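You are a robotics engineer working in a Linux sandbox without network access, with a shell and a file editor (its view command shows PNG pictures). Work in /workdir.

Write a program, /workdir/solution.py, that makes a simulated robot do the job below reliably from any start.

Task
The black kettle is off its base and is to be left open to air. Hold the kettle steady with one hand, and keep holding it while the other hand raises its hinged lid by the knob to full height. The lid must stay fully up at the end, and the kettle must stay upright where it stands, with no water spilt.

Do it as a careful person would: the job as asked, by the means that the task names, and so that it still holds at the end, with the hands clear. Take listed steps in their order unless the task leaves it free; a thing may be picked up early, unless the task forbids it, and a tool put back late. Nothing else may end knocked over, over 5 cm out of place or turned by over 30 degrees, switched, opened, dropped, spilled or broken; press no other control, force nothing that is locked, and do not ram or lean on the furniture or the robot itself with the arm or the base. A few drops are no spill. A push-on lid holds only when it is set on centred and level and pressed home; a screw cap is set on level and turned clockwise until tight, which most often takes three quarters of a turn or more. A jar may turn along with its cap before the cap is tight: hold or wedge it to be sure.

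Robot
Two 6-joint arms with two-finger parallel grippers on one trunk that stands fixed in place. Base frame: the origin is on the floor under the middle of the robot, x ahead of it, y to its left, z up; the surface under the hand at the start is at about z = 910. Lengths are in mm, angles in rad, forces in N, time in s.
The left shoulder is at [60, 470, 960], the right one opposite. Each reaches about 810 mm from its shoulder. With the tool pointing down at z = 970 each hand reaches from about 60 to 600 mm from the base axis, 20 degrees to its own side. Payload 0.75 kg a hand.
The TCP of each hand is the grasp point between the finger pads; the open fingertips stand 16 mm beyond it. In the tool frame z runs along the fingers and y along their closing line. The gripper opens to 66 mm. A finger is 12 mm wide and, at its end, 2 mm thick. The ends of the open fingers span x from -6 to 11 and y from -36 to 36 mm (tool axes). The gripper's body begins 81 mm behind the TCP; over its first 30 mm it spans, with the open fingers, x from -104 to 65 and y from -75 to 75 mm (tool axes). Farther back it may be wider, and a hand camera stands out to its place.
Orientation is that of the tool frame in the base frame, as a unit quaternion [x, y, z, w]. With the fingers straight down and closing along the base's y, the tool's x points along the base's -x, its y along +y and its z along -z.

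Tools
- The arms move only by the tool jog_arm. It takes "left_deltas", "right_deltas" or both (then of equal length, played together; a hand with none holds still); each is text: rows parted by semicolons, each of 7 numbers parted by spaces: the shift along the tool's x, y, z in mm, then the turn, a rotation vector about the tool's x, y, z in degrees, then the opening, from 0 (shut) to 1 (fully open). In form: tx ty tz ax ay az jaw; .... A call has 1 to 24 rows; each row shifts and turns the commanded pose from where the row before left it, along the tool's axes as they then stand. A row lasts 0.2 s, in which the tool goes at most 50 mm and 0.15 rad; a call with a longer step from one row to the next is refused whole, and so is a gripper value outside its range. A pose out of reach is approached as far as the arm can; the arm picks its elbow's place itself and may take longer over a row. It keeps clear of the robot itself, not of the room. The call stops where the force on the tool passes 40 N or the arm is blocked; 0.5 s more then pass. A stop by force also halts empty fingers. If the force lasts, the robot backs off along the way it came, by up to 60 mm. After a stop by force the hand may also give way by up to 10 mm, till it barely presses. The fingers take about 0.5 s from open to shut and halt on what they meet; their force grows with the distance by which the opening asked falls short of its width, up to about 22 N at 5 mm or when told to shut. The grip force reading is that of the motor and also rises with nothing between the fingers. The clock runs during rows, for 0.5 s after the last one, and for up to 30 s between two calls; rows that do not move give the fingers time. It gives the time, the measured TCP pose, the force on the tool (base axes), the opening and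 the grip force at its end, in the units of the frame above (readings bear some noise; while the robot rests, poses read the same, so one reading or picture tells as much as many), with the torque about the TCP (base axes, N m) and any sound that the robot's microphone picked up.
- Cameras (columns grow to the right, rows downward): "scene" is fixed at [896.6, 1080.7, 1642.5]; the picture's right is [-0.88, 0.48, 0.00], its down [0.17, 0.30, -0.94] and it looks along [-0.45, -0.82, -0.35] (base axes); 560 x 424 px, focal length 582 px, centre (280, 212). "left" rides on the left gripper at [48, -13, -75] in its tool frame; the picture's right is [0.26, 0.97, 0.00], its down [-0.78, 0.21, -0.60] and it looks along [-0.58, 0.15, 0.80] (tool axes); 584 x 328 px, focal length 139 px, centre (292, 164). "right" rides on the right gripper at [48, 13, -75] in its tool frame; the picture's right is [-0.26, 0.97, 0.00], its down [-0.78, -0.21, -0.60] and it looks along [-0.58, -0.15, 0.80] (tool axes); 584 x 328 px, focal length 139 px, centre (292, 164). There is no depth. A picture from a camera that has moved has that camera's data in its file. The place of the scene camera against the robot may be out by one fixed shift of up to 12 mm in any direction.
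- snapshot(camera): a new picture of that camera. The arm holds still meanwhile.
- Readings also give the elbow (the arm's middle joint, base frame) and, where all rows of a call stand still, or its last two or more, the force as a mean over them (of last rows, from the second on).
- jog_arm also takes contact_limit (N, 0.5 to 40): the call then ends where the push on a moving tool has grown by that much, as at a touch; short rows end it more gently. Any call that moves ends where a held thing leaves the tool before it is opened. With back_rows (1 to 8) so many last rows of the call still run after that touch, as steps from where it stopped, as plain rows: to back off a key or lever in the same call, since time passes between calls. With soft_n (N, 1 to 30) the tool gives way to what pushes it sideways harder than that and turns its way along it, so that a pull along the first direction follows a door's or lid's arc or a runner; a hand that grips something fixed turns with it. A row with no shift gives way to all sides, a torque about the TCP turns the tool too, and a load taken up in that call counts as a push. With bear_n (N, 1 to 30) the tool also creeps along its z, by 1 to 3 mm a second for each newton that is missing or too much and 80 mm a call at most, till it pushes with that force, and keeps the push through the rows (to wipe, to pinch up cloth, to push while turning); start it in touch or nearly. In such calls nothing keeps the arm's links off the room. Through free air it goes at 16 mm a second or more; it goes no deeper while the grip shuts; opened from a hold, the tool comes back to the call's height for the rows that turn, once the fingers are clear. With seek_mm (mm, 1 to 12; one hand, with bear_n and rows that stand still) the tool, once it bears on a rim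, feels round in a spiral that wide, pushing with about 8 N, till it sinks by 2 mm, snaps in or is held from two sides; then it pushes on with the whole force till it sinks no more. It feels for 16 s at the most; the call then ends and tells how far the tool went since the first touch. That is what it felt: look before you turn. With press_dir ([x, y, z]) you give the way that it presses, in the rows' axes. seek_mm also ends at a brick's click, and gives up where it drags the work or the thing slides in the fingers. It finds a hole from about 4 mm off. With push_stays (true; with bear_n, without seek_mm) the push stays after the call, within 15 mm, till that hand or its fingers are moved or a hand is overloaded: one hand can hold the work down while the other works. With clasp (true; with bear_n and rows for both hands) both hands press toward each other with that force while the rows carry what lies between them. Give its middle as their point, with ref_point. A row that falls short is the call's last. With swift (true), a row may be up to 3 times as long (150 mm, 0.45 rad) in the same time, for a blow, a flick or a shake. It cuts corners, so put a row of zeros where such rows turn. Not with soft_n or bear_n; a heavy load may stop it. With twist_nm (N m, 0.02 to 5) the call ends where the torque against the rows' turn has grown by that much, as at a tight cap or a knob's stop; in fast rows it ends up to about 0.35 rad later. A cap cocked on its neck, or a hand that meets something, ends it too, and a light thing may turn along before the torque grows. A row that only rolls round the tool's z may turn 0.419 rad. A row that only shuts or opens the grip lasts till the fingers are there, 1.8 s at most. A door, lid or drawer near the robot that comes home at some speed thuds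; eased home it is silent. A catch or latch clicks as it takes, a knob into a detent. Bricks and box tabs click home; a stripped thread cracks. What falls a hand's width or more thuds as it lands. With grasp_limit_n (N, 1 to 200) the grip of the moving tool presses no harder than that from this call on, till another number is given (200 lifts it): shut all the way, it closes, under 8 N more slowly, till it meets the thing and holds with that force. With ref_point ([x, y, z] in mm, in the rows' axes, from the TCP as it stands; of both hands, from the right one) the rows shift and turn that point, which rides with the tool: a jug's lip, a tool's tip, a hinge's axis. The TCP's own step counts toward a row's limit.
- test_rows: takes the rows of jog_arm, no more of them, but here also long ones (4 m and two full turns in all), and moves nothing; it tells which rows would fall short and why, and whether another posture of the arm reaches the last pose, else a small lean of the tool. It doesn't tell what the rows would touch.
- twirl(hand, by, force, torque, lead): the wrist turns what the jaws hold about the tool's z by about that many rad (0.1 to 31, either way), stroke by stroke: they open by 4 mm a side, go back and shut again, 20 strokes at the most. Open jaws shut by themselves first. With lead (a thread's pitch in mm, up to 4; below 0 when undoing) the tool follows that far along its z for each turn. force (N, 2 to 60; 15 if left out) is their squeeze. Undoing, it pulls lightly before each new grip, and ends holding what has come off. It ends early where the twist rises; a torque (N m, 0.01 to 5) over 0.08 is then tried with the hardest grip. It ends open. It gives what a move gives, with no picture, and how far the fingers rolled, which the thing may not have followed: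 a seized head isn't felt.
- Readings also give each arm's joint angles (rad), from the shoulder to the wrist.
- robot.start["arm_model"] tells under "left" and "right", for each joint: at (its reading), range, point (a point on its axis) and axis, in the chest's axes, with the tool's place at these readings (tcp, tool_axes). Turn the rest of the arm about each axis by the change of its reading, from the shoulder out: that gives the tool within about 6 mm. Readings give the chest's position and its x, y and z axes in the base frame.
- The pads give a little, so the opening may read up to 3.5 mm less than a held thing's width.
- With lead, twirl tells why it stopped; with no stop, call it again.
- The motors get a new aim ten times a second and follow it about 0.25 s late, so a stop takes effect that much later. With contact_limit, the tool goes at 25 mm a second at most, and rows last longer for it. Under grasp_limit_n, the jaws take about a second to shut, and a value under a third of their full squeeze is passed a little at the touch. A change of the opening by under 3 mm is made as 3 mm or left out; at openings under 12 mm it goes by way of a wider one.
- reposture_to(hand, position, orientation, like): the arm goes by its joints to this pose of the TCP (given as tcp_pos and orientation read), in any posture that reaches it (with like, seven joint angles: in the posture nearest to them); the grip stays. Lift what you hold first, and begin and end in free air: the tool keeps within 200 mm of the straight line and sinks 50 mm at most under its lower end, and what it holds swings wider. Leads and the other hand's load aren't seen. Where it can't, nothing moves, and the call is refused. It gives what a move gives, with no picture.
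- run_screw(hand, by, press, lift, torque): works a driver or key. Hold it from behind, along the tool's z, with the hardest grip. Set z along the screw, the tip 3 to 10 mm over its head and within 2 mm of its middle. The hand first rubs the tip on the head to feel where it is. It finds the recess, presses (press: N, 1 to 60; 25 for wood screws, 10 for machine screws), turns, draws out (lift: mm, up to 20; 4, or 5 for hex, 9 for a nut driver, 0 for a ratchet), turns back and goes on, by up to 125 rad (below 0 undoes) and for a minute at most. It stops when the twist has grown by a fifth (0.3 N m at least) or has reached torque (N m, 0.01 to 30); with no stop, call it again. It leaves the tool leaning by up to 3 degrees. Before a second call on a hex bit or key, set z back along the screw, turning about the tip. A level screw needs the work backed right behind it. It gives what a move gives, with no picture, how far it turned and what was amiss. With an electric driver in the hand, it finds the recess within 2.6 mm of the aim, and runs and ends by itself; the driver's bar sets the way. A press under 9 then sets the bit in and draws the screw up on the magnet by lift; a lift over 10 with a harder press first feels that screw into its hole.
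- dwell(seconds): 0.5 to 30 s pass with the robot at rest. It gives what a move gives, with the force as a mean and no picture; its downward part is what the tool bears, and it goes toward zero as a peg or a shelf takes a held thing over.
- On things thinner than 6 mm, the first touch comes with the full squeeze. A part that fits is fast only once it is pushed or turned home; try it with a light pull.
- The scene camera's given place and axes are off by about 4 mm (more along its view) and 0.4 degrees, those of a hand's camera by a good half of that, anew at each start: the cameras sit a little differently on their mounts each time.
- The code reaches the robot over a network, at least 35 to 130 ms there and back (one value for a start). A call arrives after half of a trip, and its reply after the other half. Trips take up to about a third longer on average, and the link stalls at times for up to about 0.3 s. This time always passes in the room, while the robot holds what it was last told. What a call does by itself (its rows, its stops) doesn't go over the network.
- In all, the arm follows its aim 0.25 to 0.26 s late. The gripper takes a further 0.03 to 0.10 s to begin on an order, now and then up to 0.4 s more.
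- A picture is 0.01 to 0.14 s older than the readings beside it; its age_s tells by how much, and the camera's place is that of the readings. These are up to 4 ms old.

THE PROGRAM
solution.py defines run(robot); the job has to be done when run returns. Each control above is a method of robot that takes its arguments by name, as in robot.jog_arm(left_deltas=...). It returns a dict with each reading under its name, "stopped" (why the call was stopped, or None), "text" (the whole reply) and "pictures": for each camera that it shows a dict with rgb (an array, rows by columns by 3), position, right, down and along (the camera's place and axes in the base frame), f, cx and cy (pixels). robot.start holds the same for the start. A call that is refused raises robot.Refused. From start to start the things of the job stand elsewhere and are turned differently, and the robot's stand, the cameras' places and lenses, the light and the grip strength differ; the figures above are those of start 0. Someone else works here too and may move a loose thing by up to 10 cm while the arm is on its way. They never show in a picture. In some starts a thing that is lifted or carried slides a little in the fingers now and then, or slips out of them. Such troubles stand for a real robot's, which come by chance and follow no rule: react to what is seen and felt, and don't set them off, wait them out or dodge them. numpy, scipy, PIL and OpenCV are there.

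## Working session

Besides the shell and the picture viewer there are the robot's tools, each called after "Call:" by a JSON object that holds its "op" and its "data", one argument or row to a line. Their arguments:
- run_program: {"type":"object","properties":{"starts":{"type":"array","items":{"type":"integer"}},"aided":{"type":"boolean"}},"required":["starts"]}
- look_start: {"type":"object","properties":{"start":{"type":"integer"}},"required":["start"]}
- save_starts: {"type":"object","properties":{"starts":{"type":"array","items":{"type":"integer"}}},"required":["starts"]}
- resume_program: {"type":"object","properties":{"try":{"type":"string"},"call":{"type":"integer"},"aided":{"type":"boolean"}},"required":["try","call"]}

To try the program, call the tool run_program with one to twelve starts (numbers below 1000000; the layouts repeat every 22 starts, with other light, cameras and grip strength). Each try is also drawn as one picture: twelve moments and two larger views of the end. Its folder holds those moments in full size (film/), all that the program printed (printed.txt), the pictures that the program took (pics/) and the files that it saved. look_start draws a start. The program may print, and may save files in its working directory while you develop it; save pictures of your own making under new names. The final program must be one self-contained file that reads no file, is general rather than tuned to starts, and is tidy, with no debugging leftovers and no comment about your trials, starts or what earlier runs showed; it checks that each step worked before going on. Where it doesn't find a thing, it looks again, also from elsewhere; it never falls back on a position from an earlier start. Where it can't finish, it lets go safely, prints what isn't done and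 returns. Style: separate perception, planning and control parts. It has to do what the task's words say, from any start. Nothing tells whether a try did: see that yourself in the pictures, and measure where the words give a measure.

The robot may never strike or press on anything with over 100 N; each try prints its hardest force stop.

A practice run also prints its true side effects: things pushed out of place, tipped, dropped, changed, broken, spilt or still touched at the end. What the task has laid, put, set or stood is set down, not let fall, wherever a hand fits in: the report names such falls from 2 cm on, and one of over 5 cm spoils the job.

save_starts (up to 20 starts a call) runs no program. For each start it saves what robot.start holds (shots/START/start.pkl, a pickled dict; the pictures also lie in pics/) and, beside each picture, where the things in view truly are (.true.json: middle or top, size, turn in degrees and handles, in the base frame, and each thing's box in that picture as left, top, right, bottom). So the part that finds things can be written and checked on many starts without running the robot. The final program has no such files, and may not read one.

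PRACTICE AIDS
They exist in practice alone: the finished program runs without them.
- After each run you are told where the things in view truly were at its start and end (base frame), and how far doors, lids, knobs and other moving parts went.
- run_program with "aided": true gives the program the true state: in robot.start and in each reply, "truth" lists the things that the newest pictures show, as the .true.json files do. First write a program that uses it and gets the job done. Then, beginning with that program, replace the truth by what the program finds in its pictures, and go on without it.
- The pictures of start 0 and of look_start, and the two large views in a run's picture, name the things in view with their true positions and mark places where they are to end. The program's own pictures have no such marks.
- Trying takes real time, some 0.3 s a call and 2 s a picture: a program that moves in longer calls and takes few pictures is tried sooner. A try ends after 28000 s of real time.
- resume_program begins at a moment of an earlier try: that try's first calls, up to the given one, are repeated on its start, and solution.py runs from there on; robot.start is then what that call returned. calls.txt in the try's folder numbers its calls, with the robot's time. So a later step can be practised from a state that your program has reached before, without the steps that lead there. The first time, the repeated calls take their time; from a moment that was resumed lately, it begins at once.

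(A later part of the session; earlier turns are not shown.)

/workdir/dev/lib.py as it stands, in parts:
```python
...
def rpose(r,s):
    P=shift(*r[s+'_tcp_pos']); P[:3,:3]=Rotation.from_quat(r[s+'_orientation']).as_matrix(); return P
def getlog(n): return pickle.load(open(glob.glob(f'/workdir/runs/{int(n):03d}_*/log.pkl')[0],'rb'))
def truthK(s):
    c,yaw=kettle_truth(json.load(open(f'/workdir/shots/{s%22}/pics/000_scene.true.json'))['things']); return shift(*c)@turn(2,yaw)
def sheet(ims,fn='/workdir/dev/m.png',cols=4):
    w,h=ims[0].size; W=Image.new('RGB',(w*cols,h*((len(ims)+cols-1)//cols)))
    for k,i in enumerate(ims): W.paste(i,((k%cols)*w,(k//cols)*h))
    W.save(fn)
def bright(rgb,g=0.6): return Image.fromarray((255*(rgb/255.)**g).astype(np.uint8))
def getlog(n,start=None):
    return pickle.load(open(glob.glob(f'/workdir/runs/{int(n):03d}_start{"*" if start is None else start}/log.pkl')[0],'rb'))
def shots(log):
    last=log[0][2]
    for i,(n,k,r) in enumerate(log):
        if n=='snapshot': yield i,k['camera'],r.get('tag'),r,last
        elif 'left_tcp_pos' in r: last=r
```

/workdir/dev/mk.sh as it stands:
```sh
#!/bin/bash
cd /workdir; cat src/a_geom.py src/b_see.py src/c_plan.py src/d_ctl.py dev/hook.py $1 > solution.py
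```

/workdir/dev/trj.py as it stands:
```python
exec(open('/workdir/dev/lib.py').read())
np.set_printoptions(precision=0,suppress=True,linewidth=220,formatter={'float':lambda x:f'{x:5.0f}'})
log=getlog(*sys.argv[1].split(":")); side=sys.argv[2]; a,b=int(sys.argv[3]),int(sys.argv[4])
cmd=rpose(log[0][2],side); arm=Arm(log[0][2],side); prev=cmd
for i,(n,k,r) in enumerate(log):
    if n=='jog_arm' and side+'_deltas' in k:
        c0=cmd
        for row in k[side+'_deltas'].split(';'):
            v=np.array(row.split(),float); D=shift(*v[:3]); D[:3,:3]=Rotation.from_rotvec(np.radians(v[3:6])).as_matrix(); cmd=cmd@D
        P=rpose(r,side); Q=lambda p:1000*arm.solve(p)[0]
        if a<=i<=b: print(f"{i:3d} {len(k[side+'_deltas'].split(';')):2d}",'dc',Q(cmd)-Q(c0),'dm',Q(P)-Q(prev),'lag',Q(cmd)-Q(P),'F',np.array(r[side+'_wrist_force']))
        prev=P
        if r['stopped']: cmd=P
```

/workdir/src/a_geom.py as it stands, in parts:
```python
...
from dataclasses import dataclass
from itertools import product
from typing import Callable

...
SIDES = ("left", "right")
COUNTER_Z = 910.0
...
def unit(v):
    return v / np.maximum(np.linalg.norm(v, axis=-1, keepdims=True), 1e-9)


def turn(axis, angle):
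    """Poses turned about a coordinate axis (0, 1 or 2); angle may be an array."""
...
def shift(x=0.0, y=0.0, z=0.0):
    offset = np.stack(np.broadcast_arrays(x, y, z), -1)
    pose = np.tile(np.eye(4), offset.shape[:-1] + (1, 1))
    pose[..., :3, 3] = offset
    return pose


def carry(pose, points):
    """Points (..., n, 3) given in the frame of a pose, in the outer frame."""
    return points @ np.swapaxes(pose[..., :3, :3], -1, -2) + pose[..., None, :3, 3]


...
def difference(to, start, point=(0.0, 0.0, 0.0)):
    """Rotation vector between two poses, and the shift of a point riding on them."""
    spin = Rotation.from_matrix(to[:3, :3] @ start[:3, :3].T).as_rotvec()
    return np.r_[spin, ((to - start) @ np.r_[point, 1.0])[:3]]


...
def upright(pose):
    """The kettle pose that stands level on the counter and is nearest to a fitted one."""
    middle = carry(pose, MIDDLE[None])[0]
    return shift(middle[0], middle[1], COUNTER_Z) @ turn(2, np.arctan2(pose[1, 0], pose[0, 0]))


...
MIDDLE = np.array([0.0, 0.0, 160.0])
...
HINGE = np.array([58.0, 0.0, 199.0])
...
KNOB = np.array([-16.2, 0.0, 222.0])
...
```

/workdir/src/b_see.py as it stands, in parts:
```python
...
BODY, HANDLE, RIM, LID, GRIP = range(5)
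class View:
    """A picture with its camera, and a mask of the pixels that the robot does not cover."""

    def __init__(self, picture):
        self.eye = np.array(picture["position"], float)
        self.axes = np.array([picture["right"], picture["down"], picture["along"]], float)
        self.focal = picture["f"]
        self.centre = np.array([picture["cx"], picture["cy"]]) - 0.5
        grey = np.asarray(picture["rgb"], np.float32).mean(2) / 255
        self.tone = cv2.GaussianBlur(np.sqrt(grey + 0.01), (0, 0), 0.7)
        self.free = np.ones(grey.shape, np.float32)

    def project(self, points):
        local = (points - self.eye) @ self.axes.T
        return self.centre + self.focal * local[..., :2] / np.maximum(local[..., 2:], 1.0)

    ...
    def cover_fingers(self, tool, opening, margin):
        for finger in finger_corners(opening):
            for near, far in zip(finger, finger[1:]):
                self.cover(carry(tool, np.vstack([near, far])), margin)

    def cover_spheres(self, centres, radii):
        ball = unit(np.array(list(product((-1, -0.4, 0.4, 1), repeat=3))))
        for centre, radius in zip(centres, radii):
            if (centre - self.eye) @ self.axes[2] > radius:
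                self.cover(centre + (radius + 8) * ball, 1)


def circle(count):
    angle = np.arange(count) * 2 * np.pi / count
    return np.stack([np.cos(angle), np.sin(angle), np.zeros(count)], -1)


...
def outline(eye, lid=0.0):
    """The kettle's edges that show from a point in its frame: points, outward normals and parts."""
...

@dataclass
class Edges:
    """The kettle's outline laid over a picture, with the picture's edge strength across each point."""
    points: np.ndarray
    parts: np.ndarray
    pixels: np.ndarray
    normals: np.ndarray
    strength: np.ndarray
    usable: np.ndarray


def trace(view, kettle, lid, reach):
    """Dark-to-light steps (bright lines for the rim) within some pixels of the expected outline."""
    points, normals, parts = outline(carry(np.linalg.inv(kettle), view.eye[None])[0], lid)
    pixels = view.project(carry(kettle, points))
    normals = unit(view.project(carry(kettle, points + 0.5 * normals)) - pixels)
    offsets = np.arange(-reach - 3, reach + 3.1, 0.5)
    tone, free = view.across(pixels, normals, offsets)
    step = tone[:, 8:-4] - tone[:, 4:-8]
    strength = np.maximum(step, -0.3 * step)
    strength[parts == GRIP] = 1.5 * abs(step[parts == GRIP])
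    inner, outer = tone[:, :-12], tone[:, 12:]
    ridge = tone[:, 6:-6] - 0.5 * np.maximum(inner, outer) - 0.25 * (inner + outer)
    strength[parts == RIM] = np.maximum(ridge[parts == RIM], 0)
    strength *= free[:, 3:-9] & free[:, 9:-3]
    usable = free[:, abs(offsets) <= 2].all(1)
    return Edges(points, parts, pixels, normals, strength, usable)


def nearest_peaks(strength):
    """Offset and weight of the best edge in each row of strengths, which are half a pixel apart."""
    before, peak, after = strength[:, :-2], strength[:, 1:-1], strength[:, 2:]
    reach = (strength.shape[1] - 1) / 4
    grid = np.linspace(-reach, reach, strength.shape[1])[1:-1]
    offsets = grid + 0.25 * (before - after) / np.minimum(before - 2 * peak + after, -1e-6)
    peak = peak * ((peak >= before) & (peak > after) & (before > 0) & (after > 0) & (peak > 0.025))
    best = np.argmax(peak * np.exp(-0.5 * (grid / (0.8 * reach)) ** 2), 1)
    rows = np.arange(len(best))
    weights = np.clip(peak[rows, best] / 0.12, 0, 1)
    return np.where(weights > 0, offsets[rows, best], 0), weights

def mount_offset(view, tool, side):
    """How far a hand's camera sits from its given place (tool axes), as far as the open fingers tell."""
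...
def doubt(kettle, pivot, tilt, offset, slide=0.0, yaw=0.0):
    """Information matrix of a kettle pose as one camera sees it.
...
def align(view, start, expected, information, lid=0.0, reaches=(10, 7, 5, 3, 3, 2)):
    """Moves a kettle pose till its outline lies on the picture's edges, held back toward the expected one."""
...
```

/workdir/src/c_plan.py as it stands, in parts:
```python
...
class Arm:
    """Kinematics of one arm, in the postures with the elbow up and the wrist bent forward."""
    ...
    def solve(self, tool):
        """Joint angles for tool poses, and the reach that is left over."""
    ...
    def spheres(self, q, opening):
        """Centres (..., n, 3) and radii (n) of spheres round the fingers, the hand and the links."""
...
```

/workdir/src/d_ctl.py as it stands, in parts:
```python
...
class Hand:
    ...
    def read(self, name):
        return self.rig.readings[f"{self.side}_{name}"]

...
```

Call:
{"op": "run_program", "data": {
  "starts": [30,31,32,33,34,35],
  "aided": true
}}

```text
start 30: the program ran to its end; ended at 98 s after 82 calls; force stops 0; side effects: none; picture: runs/015_start30/film.png
truly, at the start (base frame, mm): kettle middle [455.0, 42.0, 1008.0], turned 153.0 degrees; kettle lid middle [480.0, 29.0, 1109.0], turned to -0.0 degrees (shut 0.0, open 82.0); sugar canister lid middle [550.0, -510.0, 1065.0], turned -90.0 degrees; sugar canister middle [550.0, -510.0, 990.0], turned -90.0 degrees; green dish middle [450.0, -200.0, 933.0], turned -90.0 degrees; plastic packer middle [610.0, -650.0, 912.0], turned -80.0 degrees
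truly, at the end (base frame, mm): kettle middle [458.0, 41.0, 1008.0], turned 155.0 degrees; kettle lid middle [483.0, 29.0, 1112.0], turned to 2.9 degrees (shut 0.0, open 82.0); green dish middle [450.0, -200.0, 933.0], turned -90.0 degrees; kettle switch middle [478.0, 139.0, 932.0], turned to 0.0 degrees (shut 0.0, open 14.0); sugar canister lid middle [550.0, -510.0, 1065.0], turned -90.0 degrees
truly, parts that move: kettle lid turns from 0 (shut) to 82 (open) degrees: -0 at the start, -0 to 63.5 on the way, 2.9 at the end; kettle switch turns from 0 (shut) to 14 (open) degrees: -0 at the start, -0 to -0 on the way, 0 at the end
right handle b=40 p=10 cam=dn c=0.1 | left knob b=-60 p=20 cam=up c=0.1
[2.5 1.6 0.9] err [-0.5 -1.4  0.4] w 21.8 [0.  1.3 0.3] relax [ 0. -0.  0.] (-0.0, ([455.0, 42.0], 153.0, 0))
[1.  2.6 0.4] err [ 0.3 -0.8  0.3] w 20.1 [1.1 4.  1.7] relax [0.2 0.2 0.1] (0.0, ([458.0, 40.0], 153.0, 0))
6:-0.0/0.1 12:6.2/6.5 20:15.5/15.7 32:27.8/27.7 45:43.0/41.3 56:55.9/52.8 64:65.6/61.9 66:67.4/63.5 (63.5, ([460.0, 42.0], 155.0, 1))
opened [-2.3 -6.1  2.3] (2.9, ([458.0, 41.0], 154.0, 0)) 2.9
[-0.4 -1.4  2.8] 2.9 [0.4 1.  0.2] 2.9 [ 0.6 -0.   1.5] 2.9 
holder opened [ 0.2 -0.1 -0.5] [0.4 0.7 0.1] (2.9, ([458.0, 41.0], 155.0, 0))

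start 31: the program ran to its end; ended at 100 s after 84 calls; force stops 0; side effects: none; picture: runs/015_start31/film.png
truly, at the start (base frame, mm): kettle middle [535.0, 99.0, 1008.0], turned 30.0 degrees; kettle lid middle [511.0, 85.0, 1109.0], turned to -0.0 degrees (shut 0.0, open 82.0); sugar canister lid middle [600.0, -460.0, 1065.0], turned -90.0 degrees; sugar canister middle [600.0, -460.0, 990.0], turned -90.0 degrees
truly, at the end (base frame, mm): kettle middle [535.0, 99.0, 1008.0], turned 27.0 degrees; kettle lid middle [510.0, 86.0, 1112.0], turned to 2.9 degrees (shut 0.0, open 82.0); green dish middle [500.0, -265.0, 933.0], turned -90.0 degrees; kettle switch middle [600.0, 23.0, 932.0], turned to 0.0 degrees (shut 0.0, open 14.0); sugar canister lid middle [600.0, -460.0, 1065.0], turned -90.0 degrees
truly, parts that move: kettle lid turns from 0 (shut) to 82 (open) degrees: -0 at the start, -0 to 69.6 on the way, 2.9 at the end; kettle switch turns from 0 (shut) to 14 (open) degrees: -0 at the start, -0 to -0 on the way, 0 at the end
right spout b=-167 p=39 cam=dn c=3.0 | left knob b=65 p=20 cam=up c=0.0
[1.4 1.7 2.  2. ] err [-1.6  0.4 -0.8] w 15.3 [-1.1 -2.7 -1.9] relax [-0.1 -0.1 -0. ] (-0.0, ([537.0, 99.0], 28.0, 0))
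[1.4 1.2 2. ] err [-0.4  0.3  0.8] w 19.5 [ 0.2 -3.4 -0.7] relax [-0.1 -0.1  0.1] (-0.0, ([536.0, 99.0], 27.0, 0))
6:1.2/0.1 12:8.8/7.0 20:17.4/15.2 32:30.1/27.8 45:43.8/41.5 56:54.5/53.0 64:62.3/61.3 72:69.8/69.5 (69.6, ([536.0, 100.0], 27.0, 1))
opened [  7.9  -2.1 -15.6] (2.9, ([537.0, 99.0], 27.0, 1)) 2.9
[ 2.5 -0.9 -3.9] 2.9 [-0.8 -0.3 -0.8] 2.9 [0.9 0.7 0.2] 2.9 
holder opened [-0.3  0.1  0. ] [-2.3  2.1  2.7] (2.9, ([535.0, 99.0], 27.0, 0))

start 32: the program ran to its end; ended at 99 s after 86 calls; force stops 0; side effects: none; picture: runs/015_start32/film.png
truly, at the start (base frame, mm): kettle middle [516.0, -11.0, 1008.0], turned 37.0 degrees; kettle lid middle [493.0, -28.0, 1109.0], turned to -0.0 degrees (shut 0.0, open 82.0); sugar canister lid middle [550.0, -510.0, 1065.0], turned -90.0 degrees; sugar canister middle [550.0, -510.0, 990.0], turned -90.0 degrees; green dish middle [332.0, -250.0, 933.0], turned -90.0 degrees; plastic packer middle [610.0, -650.0, 912.0], turned -80.0 degrees
truly, at the end (base frame, mm): kettle middle [515.0, -12.0, 1008.0], turned 37.0 degrees; kettle lid middle [527.0, -3.0, 1165.0], turned to 75.3 degrees (shut 0.0, open 82.0); green dish middle [332.0, -250.0, 933.0], turned -90.0 degrees; sugar canister lid middle [550.0, -510.0, 1065.0], turned -90.0 degrees; sugar canister middle [550.0, -510.0, 990.0], turned -90.0 degrees; kettle switch middle [592.0, -75.0, 932.0], turned to 0.0 degrees (shut 0.0, open 14.0)
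truly, parts that move: kettle lid turns from 0 (shut) to 82 (open) degrees: -0 at the start, -0 to 75.3 on the way, 75.3 at the end; kettle switch turns from 0 (shut) to 14 (open) degrees: -0 at the start, -0 to -0 on the way, 0 at the end
right spout b=-180 p=48 cam=dn c=2.2 | left knob b=65 p=20 cam=up c=0.0
[1.4 1.7 1.6 1.8] err [ 0.4 -1.1 -1.3] w 18.5 [0.4 0.5 1.3] relax [ 0.  -0.4 -0.1] (-0.0, ([517.0, -11.0], 37.0, 1))
[4.1 5.2 2.2] err [2.  2.1 0.6] w 20.2 [ 0.1 -2.4 -1.5] relax [-0.  -0.  -0.1] (0.0, ([516.0, -11.0], 37.0, 1))
6:-0.6/0.1 12:5.1/6.4 20:12.7/14.5 32:23.8/26.6 45:36.1/39.8 56:46.4/51.0 64:53.9/59.0 72:61.5/67.5 78:67.8/74.1 (74.1, ([517.0, -12.0], 37.0, 1))
opened [16.8  2.  -2.3] (74.3, ([517.0, -12.0], 37.0, 1)) 74.3
[ 1.8 -0.5 -1.3] 74.2 [ 0.2  0.2 -1.1] 74.2 [ 1.3 -0.8  2.4] 74.2 
holder opened [-0.2 -0.4 -0.3] [-0.9 -1.1 -1.9] (75.3, ([515.0, -12.0], 37.0, 0))

start 33: the program ran to its end; ended at 109 s after 89 calls; force stops 0; side effects: none; picture: runs/015_start33/film.png
truly, at the start (base frame, mm): kettle middle [438.0, -17.0, 1008.0], turned 23.0 degrees; kettle lid middle [412.0, -27.0, 1109.0], turned to -0.0 degrees (shut 0.0, open 82.0); sugar canister lid middle [550.0, -510.0, 1065.0], turned -90.0 degrees; sugar canister middle [550.0, -510.0, 990.0], turned -90.0 degrees; green dish middle [503.0, -250.0, 933.0], turned -90.0 degrees; plastic packer middle [610.0, -650.0, 912.0], turned -80.0 degrees
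truly, at the end (base frame, mm): kettle middle [440.0, -14.0, 1008.0], turned 26.0 degrees; kettle lid middle [460.0, -4.0, 1166.0], turned to 81.9 degrees (shut 0.0, open 82.0); green dish middle [503.0, -250.0, 933.0], turned -90.0 degrees; kettle switch middle [505.0, -90.0, 932.0], turned to 0.0 degrees (shut 0.0, open 14.0); sugar canister lid middle [550.0, -510.0, 1065.0], turned -90.0 degrees
truly, parts that move: kettle lid turns from 0 (shut) to 82 (open) degrees: -0 at the start, -0 to 82 on the way, 81.9 at the end; kettle switch turns from 0 (shut) to 14 (open) degrees: -0 at the start, -0 to -0 on the way, 0 at the end
right spout b=-180 p=48 cam=dn c=2.2 | left knob b=65 p=26 cam=up c=0.0
[1.6 1.7 0.5 1.5] err [ 0.3 -1.6  2.2] w 16.6 [-1.7  3.2 -0. ] relax [-0.2 -0.4 -0.5] (-0.0, ([438.0, -13.0], 26.0, 0))
[2.5 2.8 1.9] err [ 0.6 -0.8  0.7] w 20.6 [-0.1 -1.7 -0.2] relax [ 0.1 -0.1 -0. ] (0.0, ([438.0, -13.0], 26.0, 0))
6:0.1/0.1 12:1.0/0.1 20:13.1/11.7 32:27.2/24.3 45:41.7/37.8 56:52.9/48.5 64:61.3/56.4 72:70.1/65.0 80:77.7/72.6 84:82.7/77.5 (77.6, ([441.0, -15.0], 26.0, 0))
opened [0.4 0.2 0.2] (79.3, ([440.0, -14.0], 26.0, 0)) 79.5
[ 2.5 -0.4  0.3] 82.0 [ 0.2 -2.2 -2.6] 82.0 [-0.   0.6  0.7] 82.0 
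holder opened [-0.7  0.8  0.4] [ 0.3  0.1 -3.2] (81.9, ([440.0, -14.0], 26.0, 0))

start 34: the program ran to its end; ended at 109 s after 85 calls; force stops 0; side effects: none; picture: runs/015_start34/film.png
truly, at the start (base frame, mm): kettle middle [503.0, 17.0, 1008.0], turned 122.0 degrees; kettle lid middle [518.0, -7.0, 1109.0], turned to -0.0 degrees (shut 0.0, open 82.0); sugar canister lid middle [550.0, -510.0, 1065.0], turned -90.0 degrees; green dish middle [450.0, -327.0, 933.0], turned -90.0 degrees; sugar canister middle [550.0, -510.0, 990.0], turned -90.0 degrees; plastic packer middle [610.0, -650.0, 912.0], turned -80.0 degrees
truly, at the end (base frame, mm): kettle middle [502.0, 17.0, 1008.0], turned 123.0 degrees; kettle lid middle [489.0, 35.0, 1166.0], turned to 81.9 degrees (shut 0.0, open 82.0); green dish middle [450.0, -327.0, 933.0], turned -90.0 degrees; kettle switch middle [569.0, 90.0, 932.0], turned to 0.0 degrees (shut 0.0, open 14.0); sugar canister lid middle [550.0, -510.0, 1065.0], turned -90.0 degrees; sugar canister middle [550.0, -510.0, 990.0], turned -90.0 degrees
truly, parts that move: kettle lid turns from 0 (shut) to 82 (open) degrees: -0 at the start, -0 to 82 on the way, 81.9 at the end; kettle switch turns from 0 (shut) to 14 (open) degrees: -0 at the start, -0 to -0 on the way, 0 at the end
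left handle b=-10 p=10 cam=dn c=0.0 | right knob b=75 p=14 cam=up c=0.2
[2.3 2.1 1.4] err [ 1.  -0.9 -0.1] w 22.6 [0.4 2.2 0.5] relax [0.1 0.  0. ] (-0.0, ([502.0, 17.0], 123.0, 0))
[2.1 1.2 1.8] err [ 0.6 -0.7 -1.7] w 22.1 [ 1.  -0.4  0.4] relax [ 0.1 -0.1  0.1] (0.1, ([502.0, 17.0], 123.0, 0))
6:6.0/6.4 12:12.0/12.6 20:19.7/20.5 32:31.1/32.3 45:43.8/45.2 56:55.1/56.5 64:62.9/64.5 72:70.7/72.6 78:77.7/79.2 (79.2, ([502.0, 17.0], 123.0, 0))
opened [ 0.1 -0.1  0.3] (82.0, ([502.0, 17.0], 123.0, 0)) 82.0
[ 3.2 -1.4 -3.8] 82.0 [-0.4 -0.5  2.4] 82.0 [-1.3  1.4  0. ] 81.9 
holder opened [0.  0.  0.1] [-1.3 -0.3  0.7] (81.9, ([502.0, 17.0], 123.0, 0))

start 35: the program ran to its end; ended at 106 s after 86 calls; force stops 0; side effects: none; picture: runs/015_start35/film.png
truly, at the start (base frame, mm): kettle middle [400.0, -61.0, 1008.0], turned 113.0 degrees; kettle lid middle [410.0, -87.0, 1109.0], turned to -0.0 degrees (shut 0.0, open 82.0); sugar canister lid middle [550.0, -510.0, 1065.0], turned -90.0 degrees; green dish middle [450.0, -347.0, 933.0], turned -90.0 degrees; sugar canister middle [550.0, -510.0, 990.0], turned -90.0 degrees; plastic packer middle [610.0, -650.0, 912.0], turned -80.0 degrees
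truly, at the end (base frame, mm): kettle middle [399.0, -60.0, 1008.0], turned 113.0 degrees; kettle lid middle [390.0, -40.0, 1166.0], turned to 81.9 degrees (shut 0.0, open 82.0); green dish middle [450.0, -347.0, 933.0], turned -90.0 degrees; kettle switch middle [479.0, 1.0, 932.0], turned to 0.0 degrees (shut 0.0, open 14.0); sugar canister lid middle [550.0, -510.0, 1065.0], turned -90.0 degrees
truly, parts that move: kettle lid turns from 0 (shut) to 82 (open) degrees: -0 at the start, -0 to 82 on the way, 81.9 at the end; kettle switch turns from 0 (shut) to 14 (open) degrees: -0 at the start, -0 to -0 on the way, 0 at the end
left handle b=-20 p=10 cam=dn c=0.0 | right knob b=70 p=20 cam=up c=0.0
[1.4 0.8 0.8] err [ 0.8 -0.2  1.1] w 21.6 [0.6 0.2 0.5] relax [-0. -0. -0.] (-0.0, ([399.0, -61.0], 113.0, 0))
[2.6 1.5 0.9] err [ 1.3  0.5 -0.2] w 20.0 [ 0.7 -2.4 -0.1] relax [-0.1  0.   0.1] (0.0, ([399.0, -61.0], 113.0, 0))
6:0.2/0.1 12:6.8/6.5 20:15.5/14.9 32:28.2/26.7 45:41.3/39.8 56:52.6/50.7 64:60.8/58.5 72:68.6/66.4 80:76.5/74.4 86:82.3/80.2 (80.3, ([399.0, -60.0], 113.0, 0))
opened [0.5 0.1 0.1] (80.5, ([399.0, -60.0], 113.0, 0)) 80.5
[-1.1 -3.1 -2.6] 82.0 [ 0.4 -0.9 -5.5] 82.0 [0.4 0.9 2.5] 82.0 
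holder opened [ 0.2  0.  -0.1] [ 0.7 -1.   0.4] (81.9, ([399.0, -60.0], 113.0, 0))
```

```bash
cd /workdir && python dev/trj.py 15:32 left 38 66 | cut -c1-170; echo; python dev/trj.py 15:31 left 40 64 | cut -c1-170; python - <<'EOF'
exec(open('/workdir/dev/lib.py').read())
ims=[]
for s in (31,32):
    log=getlog(15,s)
    for i,cam,tag,r,last in shots(log):
        if tag in('top',) or (tag=='closed' and cam=='left'):
            im=bright(r['pictures'][cam]['rgb'],0.5).crop((92,0,492,300)).resize((600,450),Image.LANCZOS)
            ImageDraw.Draw(im).text((3,3),f"{s} #{i} {cam} {tag}",fill=(255,0,0)); ims.append(im)
sheet(ims,cols=3)
EOF
```

```text
 39  6 dc [   20    31   -17   -91    26   -26] dm [   12    20    -9   -75    25     2] lag [   10    -7    -9   -32     5   -24] F [  -13     8    -1]
 41  7 dc [   17     9    -8   -83    22   -26] dm [   17    10    -7   -88    26   -64] lag [   10    -9    -9   -28     0    14] F [  -18    11    -7]
 43  7 dc [   21    15    -7  -110    25   -35] dm [   19    16   -11  -111    27   -42] lag [   13    -9    -5   -27    -1    20] F [  -21    13    -6]
 45 10 dc [   29    20     1  -165    31   -53] dm [   25    17     2  -166    29   -46] lag [   17    -6    -6   -26     1    14] F [  -13     5    -3]
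 47 11 dc [   26    21    25  -179    26   -55] dm [   22    20    10  -182    26   -62] lag [   20    -5     8   -23     1    21] F [   -2    -4     4]
 49  9 dc [   17    17    19  -151    17   -44] dm [   14    11    26  -158    15   -39] lag [   23     1     1   -16     3    15] F [   -2    -7     5]
 51  7 dc [    9    11    19  -110    11   -31] dm [    8    10    15  -107    11   -36] lag [   24     1     4   -19     2    20] F [   -4    -6     5]
 53  7 dc [    6    10    22  -110     9   -31] dm [    4     7    23  -108     7   -35] lag [   26     5     3   -20     4    24] F [   -3    -4     4]
 55  5 dc [    2     8    20   -89     7   -25] dm [    1     7    16   -88     3   -25] lag [   27     5     8   -22     8    24] F [   -5    -5     7]
 60  1 dc [    0     0     0     0     0     0] dm [   24     5     2    -5     2    20] lag [    2     0     6   -17     6     4] F [   -4     3     2]
 64  3 dc [   38    13   -29    23    26   -30] dm [   36    13   -14    13    25   -24] lag [    4     1    -9    -7     7    -2] F [  -19     9    -0]
 66  4 dc [   39   -93   121    -6    67    38] dm [   39   -53   114    -3    62    40] lag [    4   -39    -2   -10    13    -4] F [   22   -13    -1]

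 40  7 dc [   14    21   -25   -55    35   -66] dm [   16    26   -34   -64    45   -86] lag [    7    -3     4   -19    -5     2] F [  -23    10    -6]
 42  7 dc [   18    28   -29   -75    39   -88] dm [   17    23   -24   -79    36   -92] lag [    9     3    -1   -15    -2     7] F [  -23     8    -5]
 44 11 dc [   24    41   -34  -116    44  -129] dm [   22    41   -44  -110    46  -147] lag [   10     3     9   -22    -4    25] F [  -25     6    -3]
 46 11 dc [   20    41   -20  -129    28  -134] dm [   20    36   -17  -140    25  -131] lag [   10     8     6   -10    -1    22] F [  -19     5     1]
 48  9 dc [   13    30    14  -111    10  -108] dm [   13    23     5  -119     8   -99] lag [   10    15    15    -2     1    13] F [    3    -5    13]
 50  7 dc [    7    18     7   -81    -0   -74] dm [    8    16     4   -79    -0   -83] lag [    9    17    17    -5     1    22] F [    2    -3    12]
 52  7 dc [    4    15    14   -81    -8   -71] dm [    5     8    22   -88    -6   -65] lag [    8    24     9     2     0    16] F [   10    -4    15]
 57  1 dc [    0     0     0     0     0     0] dm [    7    21     5     8    -3    11] lag [    1     3     4    -6     3     5] F [    6    -1     4]
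 61  3 dc [   35    44   -72    11    21   -39] dm [   33    41   -61    16    13   -37] lag [    2     6    -7   -12    11     3] F [  -23     7    -3]
 63  4 dc [   45   -58    58     4    62    19] dm [   44   -15    45    -2    65    15] lag [    4   -37     5    -6     8     7] F [   26    -9    -0]
```

View /workdir/dev/m.png

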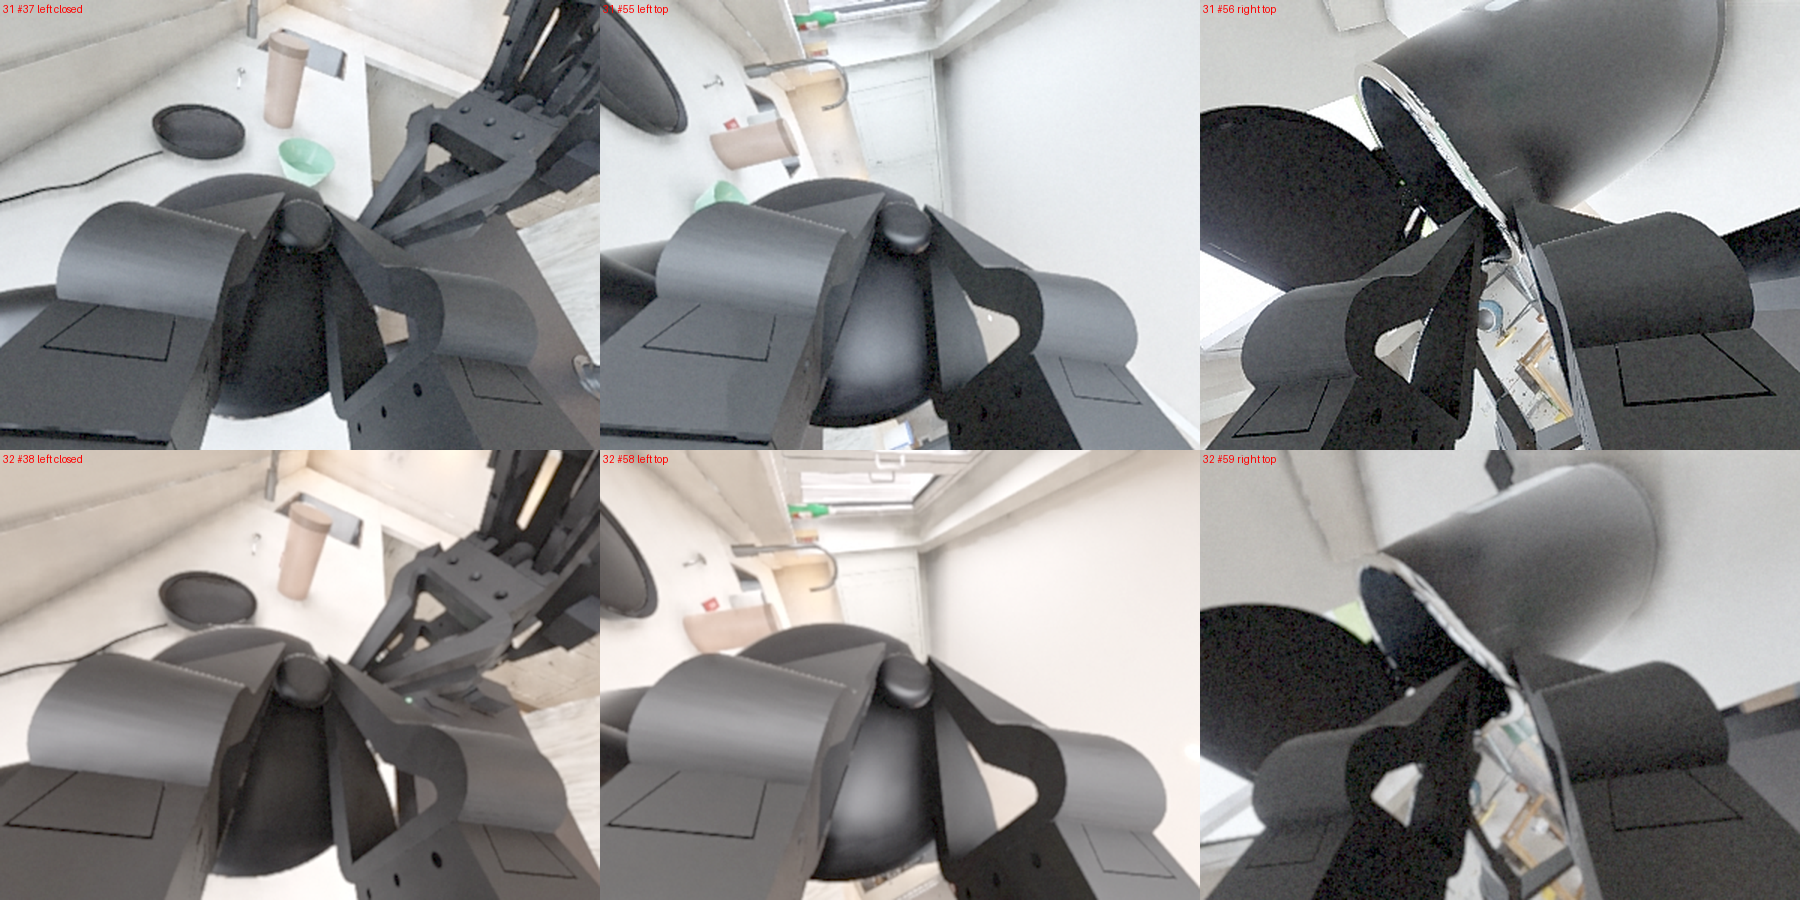

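```bash
cd /workdir && cat > dev/t12.py <<'EOF'
exec(open('/workdir/dev/lib.py').read())
def tt(r):
    t=r['truth']; t=t if isinstance(t,list) else t['things']
    l=[x for x in t if x['name']=='kettle lid']; k=[x for x in t if x['name']=='kettle']
    return (l[0]['now'],k[0]['tilt']) if l and k else None
for run,s in [(14,s) for s in (7,22,23,24,25,26,27,28)]+[(15,s) for s in range(30,36)]:
    log=getlog(run,s); K=truthK(s)
    cl=[(i,cam,last) for i,cam,tag,r,last in shots(log) if tag=='closed'][1]; side=cl[1]; P0=rpose(cl[2],side)
    out=[]
    for i,cam,tag,r,last in shots(log):
        if i>cl[0] and cam=='scene' and 10<last[side+'_gripper_width']<30 and tt(r) and tt(r)[0]>35:
            P=rpose(last,side); rv=np.degrees(K[:3,:3].T@difference(P,P0)[:3])
            d=K[:3,:3].T@difference(P,P0,[0,0,2])[3:]; p=KNOB-HINGE+d+[0,0,-4.5]
            a=np.degrees(np.arctan2(p[2],-p[0])-np.arctan2(18.5,74.2))
            out.append(f'{tt(r)[0]:.0f}: o{rv[1]-tt(r)[0]:+.1f} p{a-tt(r)[0]:+.1f} t{tt(r)[1]}')
    print(s,side,' | '.join(out[-4:]))
EOF
python dev/t12.py
```

```text
7 left 47: o-2.8 p+4.1 t0 | 80: o-1.6 p+6.7 t0 | 82: o+5.2 p+8.4 t0
22 right 43: o+1.4 p+1.9 t0 | 79: o+0.3 p+2.5 t0 | 82: o+4.3 p+3.0 t1
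23 left 40: o+4.7 p-0.5 t0 | 73: o+6.1 p+1.6 t1 | 80: o+6.6 p+2.0 t1
24 right 38: o+7.5 p+1.9 t0 | 73: o+7.1 p+2.8 t1 | 82: o+7.1 p+2.3 t0
25 left 42: o+4.2 p+1.0 t0 | 77: o+4.2 p+1.0 t0 | 82: o+5.3 p+2.2 t1
26 right 44: o+1.4 p-0.2 t1 | 79: o+1.8 p+1.8 t1 | 82: o+4.7 p+3.1 t2
27 left 39: o+5.5 p+3.1 t1 | 75: o+5.1 p+3.0 t0 | 82: o+5.7 p+3.1 t0
28 left 40: o+4.9 p+1.3 t0 | 75: o+4.6 p+0.6 t0 | 82: o+5.1 p+0.6 t0
30 left 53: o+3.2 p+2.6 t1 | 62: o+2.3 p+3.5 t1 | 64: o+2.5 p+3.7 t1 | 64: o+2.5 p+3.7 t1
31 left 53: o+3.8 p+1.4 t1 | 61: o+3.6 p+1.2 t1 | 70: o+3.5 p+0.8 t1 | 70: o+3.4 p+0.7 t1
32 left 59: o+6.1 p-3.1 t1 | 68: o+5.7 p-3.6 t1 | 74: o+5.4 p-3.4 t1 | 74: o+5.4 p-3.4 t1
33 left 65: o+7.5 p+5.2 t0 | 73: o+7.2 p+5.5 t0 | 78: o+7.3 p+5.8 t0 | 78: o+7.2 p+5.7 t0
34 right 64: o-0.6 p-1.8 t0 | 73: o-0.8 p-2.1 t0 | 79: o-0.6 p-1.6 t0 | 79: o-0.6 p-1.6 t0
35 right 66: o+5.8 p+2.7 t0 | 74: o+6.0 p+2.9 t0 | 80: o+6.1 p+3.1 t0 | 80: o+6.0 p+3.0 t0
```

```bash
cd /workdir && python - <<'EOF'
s=open('src/b_see.py').read()
s=s.replace('''from itertools import product
''','')
s=s.replace('''def trace(view, kettle, lid, reach):
    """Dark-to-light steps (bright lines for the rim) within some pixels of the expected outline."""
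    points, normals, parts = outline(carry(np.linalg.inv(kettle), view.eye[None])[0], lid)
    pixels = view.project(carry(kettle, points))
    normals = unit(view.project(carry(kettle, points + 0.5 * normals)) - pixels)
''','''def lay_over(view, kettle, lid):
    """The kettle's outline in a picture: its points, their parts, their pixels and the normals there."""
    points, normals, parts = outline(carry(np.linalg.inv(kettle), view.eye[None])[0], lid)
    pixels = view.project(carry(kettle, points))
    return points, parts, pixels, unit(view.project(carry(kettle, points + 0.5 * normals)) - pixels)


def trace(view, kettle, lid, reach):
    """Dark-to-light steps (bright lines for the rim) within some pixels of the expected outline."""
    points, parts, pixels, normals = lay_over(view, kettle, lid)
''')
s=s.replace('''    def project(self, points):''','''    @cached_property
    def edge_maps(self):
        """For each of 16 directions, how far each pixel speaks for the edge of a dark thing near it."""
        slopes = np.stack([cv2.Sobel(self.tone, -1, 1, 0), cv2.Sobel(self.tone, -1, 0, 1)], -1) / 8
        dark = np.clip((0.8 - cv2.erode(self.tone, np.ones((5, 5)))) / 0.2, 0, 1) * self.free
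        maps = []
        for direction in circle(16)[:, :2]:
            slope = slopes @ direction
            edge = dark * np.clip(slope / 0.05, 0, 1) * (slope > 0.9 * np.linalg.norm(slopes, axis=-1))
            maps.append(self.free * (cv2.GaussianBlur(cv2.dilate(edge, np.ones((3, 3))), (0, 0), 1.2) - 0.25))
        return np.pad(maps, ((0, 0), (1, 1), (1, 1)))

    def project(self, points):''')
s+='''@dataclass
class Sighting:
    """The kettle as one picture shows it, with the evidence for that and the share of its outline found."""
    view: View
    pose: np.ndarray
    lid: float
    score: float
    share: float


def assess(view, kettle, lid):
    """Edges found on the outline count for a pose, and missing ones against it."""
    edges = trace(view, kettle, lid, 2)
    offsets, weights = nearest_peaks(edges.strength)
    found = (weights * np.exp(-0.5 * (offsets / 1.2) ** 2))[edges.usable]
    return Sighting(view, kettle, lid, (found - 0.3).sum(), found.sum() / max(len(found), 1))


def scan(view, kettle, lid, reach, parts):
    """The shift of a pose, up to a reach (x, y, z), that lays these parts best on the picture: score and pose."""
    points, kinds, _, normals = lay_over(view, kettle, lid)
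    chosen = np.isin(kinds, parts)
    directions = np.round(np.arctan2(normals[chosen, 1], normals[chosen, 0]) * 8 / np.pi).astype(int)
    step = max(3 * np.linalg.norm(carry(kettle, MIDDLE[None]) - view.eye) / view.focal, 5.0)
    shifts = np.array(list(product(*(step * np.arange(-round(r / step), round(r / step) + 1) for r in reach))))
    pixels = view.project(carry(kettle, points[chosen]) + shifts[:, None]).round()
    column, row = np.moveaxis(np.clip(pixels, -1, view.tone.shape[::-1]).astype(int) + 1, -1, 0)
    scores = view.edge_maps[directions, row, column].sum(1)
    return scores.max(), shift(*shifts[scores.argmax()]) @ kettle


def locate(view, guesses, reach):
    """The best sighting within a reach of some guesses, each a pose and an angle of the lid."""
    scanned = [(*scan(view, pose, lid, reach, (BODY, HANDLE, LID, GRIP)), lid) for pose, lid in guesses]
    sightings = []
    for _, pose, lid in sorted(scanned, key=lambda item: -item[0])[:3]:
        expected = upright(pose)
        pose = align(view, pose, expected, doubt(expected, view.eye, view.tilt, 5, 40, 10), lid)
        sightings.append(assess(view, pose, lid))
    return max(sightings, key=lambda sighting: sighting.score)


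def search(view, lids):
    """The best sighting of the kettle anywhere on the counter before the robot, turned any way."""
    cells = [scan(view, shift(x, y, COUNTER_Z), 0.0, (50, 50, 8 * view.tilt), (BODY, LID))
             for x, y in product(range(250, 651, 100), range(-300, 301, 100))]
    places = []
    for _, pose in sorted(cells, key=lambda cell: -cell[0]):
        if all(np.linalg.norm(pose[:3, 3] - place[:3, 3]) > 60 for place in places):
            places.append(pose)
    turns = turn(2, np.radians(range(0, 360, 15)))
    return max((locate(view, list(product(place @ turns, lids)), (12, 12, 12)) for place in places[:3]),
               key=lambda sighting: sighting.score)


'''
s=s.replace('''    def __init__(self, picture):
''','''    def __init__(self, picture, tilt=3.5):
        self.tilt = tilt
''')
open('src/b_see.py','w').write(s)
s=open('src/a_geom.py').read()
s=s.replace("from itertools import product","from functools import cached_property\nfrom itertools import product")
open('src/a_geom.py','w').write(s)
EOF
cat >> dev/lib.py <<'EOF'
def mkview(r,cam,last,arms,off):
    V=View(r['pictures'][cam],0.5 if cam=='scene' else 3.5)
    if cam!='scene': V.eye=V.eye+rpose(last,cam)[:3,:3]@off[cam]
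    for s in SIDES:
        T=rpose(last,s); V.cover_fingers(T,last[s+'_gripper_width'],2)
        if s!=cam: V.cover_spheres(*arms[s].spheres(arms[s].solve(T)[0],last[s+'_gripper_width']))
    return V
def views(run,s,tags=None):
    log=getlog(run,s); st=log[0][2]; arms={x:Arm(st,x) for x in SIDES}
    off={x:mount_offset(View(st['pictures'][x]),rpose(st,x),x) for x in SIDES}
    for i,cam,tag,r,last in shots(log):
        if tag and (tags is None or tag in tags): yield cam,tag,mkview(r,cam,last,arms,off),r,last
def overlay(r,cam,V,pose,lid,text='',size=300):
    e=trace(V,pose,lid,2); c=np.median(e.pixels,0) if len(e.pixels) else V.centre
    h=int(max(45,min(170,0.75*np.ptp(np.clip(e.pixels,0,584),axis=0).max()))); x0,y0=int(c[0]-h),int(c[1]-h); k=size/(2*h)
    im=bright(r['pictures'][cam]['rgb'],0.6).crop((x0,y0,x0+2*h,y0+2*h)).resize((size,size),Image.BICUBIC); d=ImageDraw.Draw(im)
    o,w=nearest_peaks(e.strength)
    for p,u,oo,ww in zip(e.pixels,e.usable,o,w):
        x,y=(p+0.5-[x0,y0])*k; d.ellipse((x-1,y-1,x+1,y+1),fill=(0,0,255) if not u else (0,255,0) if ww>0.4 and abs(oo)<1.2 else (255,0,0))
    d.text((2,2),text,fill=(255,0,255)); return im
def perr(P,K):
    d=difference(upright(P),K); return f'{d[3]:4.0f},{d[4]:4.0f},{np.degrees(d[2]):4.0f}'
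RUNS=[(14,s) for s in (7,22,23,24,25,26,27,28)]+[(15,s) for s in range(30,36)]+[(12,19)]
EOF
cat > dev/t13.py <<'EOF'
exec(open('/workdir/dev/lib.py').read())
ims=[]
for run,s in RUNS:
    K=truthK(s); out=[]
    for cam,tag,V,r,last in views(run,s,('survey',)):
        t=time.time(); S=search(V,(0.,)); txt=f'{cam[0]} {perr(S.pose,K)} sc{S.score:4.0f} sh{S.share:.2f}'; out.append(txt+f' {time.time()-t:.1f}s')
        ims.append(overlay(r,cam,V,S.pose,S.lid,f'{s} '+txt,220))
    print(f'{s:3}',' | '.join(out))
sheet(ims,cols=9)
EOF
python dev/t13.py
```

```text
  7 l   29,   5,   6 sc  98 sh0.83 0.9s | r    2,   3,  -1 sc  54 sh0.83 0.8s | s   -3, -11,  -1 sc  94 sh0.87 0.9s
 22 l    5, -19,   1 sc  57 sh0.73 0.8s | r   -6,  18,   4 sc  53 sh0.65 0.8s | s   -2, -11,   1 sc  84 sh0.77 0.7s
 23 l  -15, -30,  -5 sc 100 sh0.87 0.7s | r  -13,  10,   5 sc  83 sh0.83 0.7s | s  -12, -13,   3 sc  85 sh0.92 0.8s
 24 l   20,   9,   2 sc  76 sh0.89 0.8s | r    1,   8,   3 sc  95 sh0.83 0.7s | s   -0,   3,  -3 sc  48 sh0.72 0.8s
 25 l    2,  -5,  -1 sc  59 sh0.92 0.7s | r    1,   4,   0 sc  47 sh0.73 0.7s | s   -6,   0,   1 sc  55 sh0.69 0.8s
 26 l    8,  -9,   1 sc  64 sh0.77 0.8s | r    8,  15,   0 sc  60 sh0.74 0.8s | s  -18,  42,  -0 sc  35 sh0.60 0.8s
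 27 l   -9, -15,  -3 sc  65 sh0.78 0.8s | r  -10,  15,   1 sc  55 sh0.73 0.8s | s    8,  -3,   1 sc  47 sh0.87 0.8s
 28 l   21,   6,  85 sc  41 sh0.77 0.8s | r    8,   5,   3 sc  65 sh0.77 0.8s | s    5,  -1,   2 sc  71 sh0.74 0.8s
 30 l   15, -18,  -1 sc  73 sh0.83 0.8s | r    7,   3,-139 sc  55 sh0.72 0.8s | s    5,   9,   1 sc  57 sh0.65 0.9s
 31 l    8,  19,  -1 sc  52 sh0.92 0.8s | r   20,   4,-138 sc  60 sh0.71 0.8s | s   -1,   4,   0 sc  67 sh0.68 0.8s
 32 l   30,   4,   5 sc  88 sh0.80 0.8s | r   25,  -8,-160 sc  51 sh0.67 0.8s | s    2,  -1,   0 sc  94 sh0.85 0.8s
 33 l   -9,  -6,   1 sc  74 sh0.81 0.8s | r  -13,  14,  -2 sc  43 sh0.73 0.8s | s   -3, -19,  -0 sc  57 sh0.73 0.8s
 34 l   -2,   8,   1 sc  66 sh0.79 0.8s | r    3,   9,   2 sc  88 sh0.79 0.8s | s  -12,  -8,   0 sc  98 sh0.85 0.8s
 35 l    4,  -4,   9 sc  51 sh0.84 0.8s | r    8,  -6,   2 sc  71 sh0.75 0.9s | s   -3,  -1,  39 sc  40 sh0.92 0.8s
 19 l   -2, -10,  -3 sc  77 sh0.74 0.8s | r   11, -12,  -4 sc  62 sh0.76 0.8s | s   -0,   1,  -1 sc  78 sh0.80 0.8s
```

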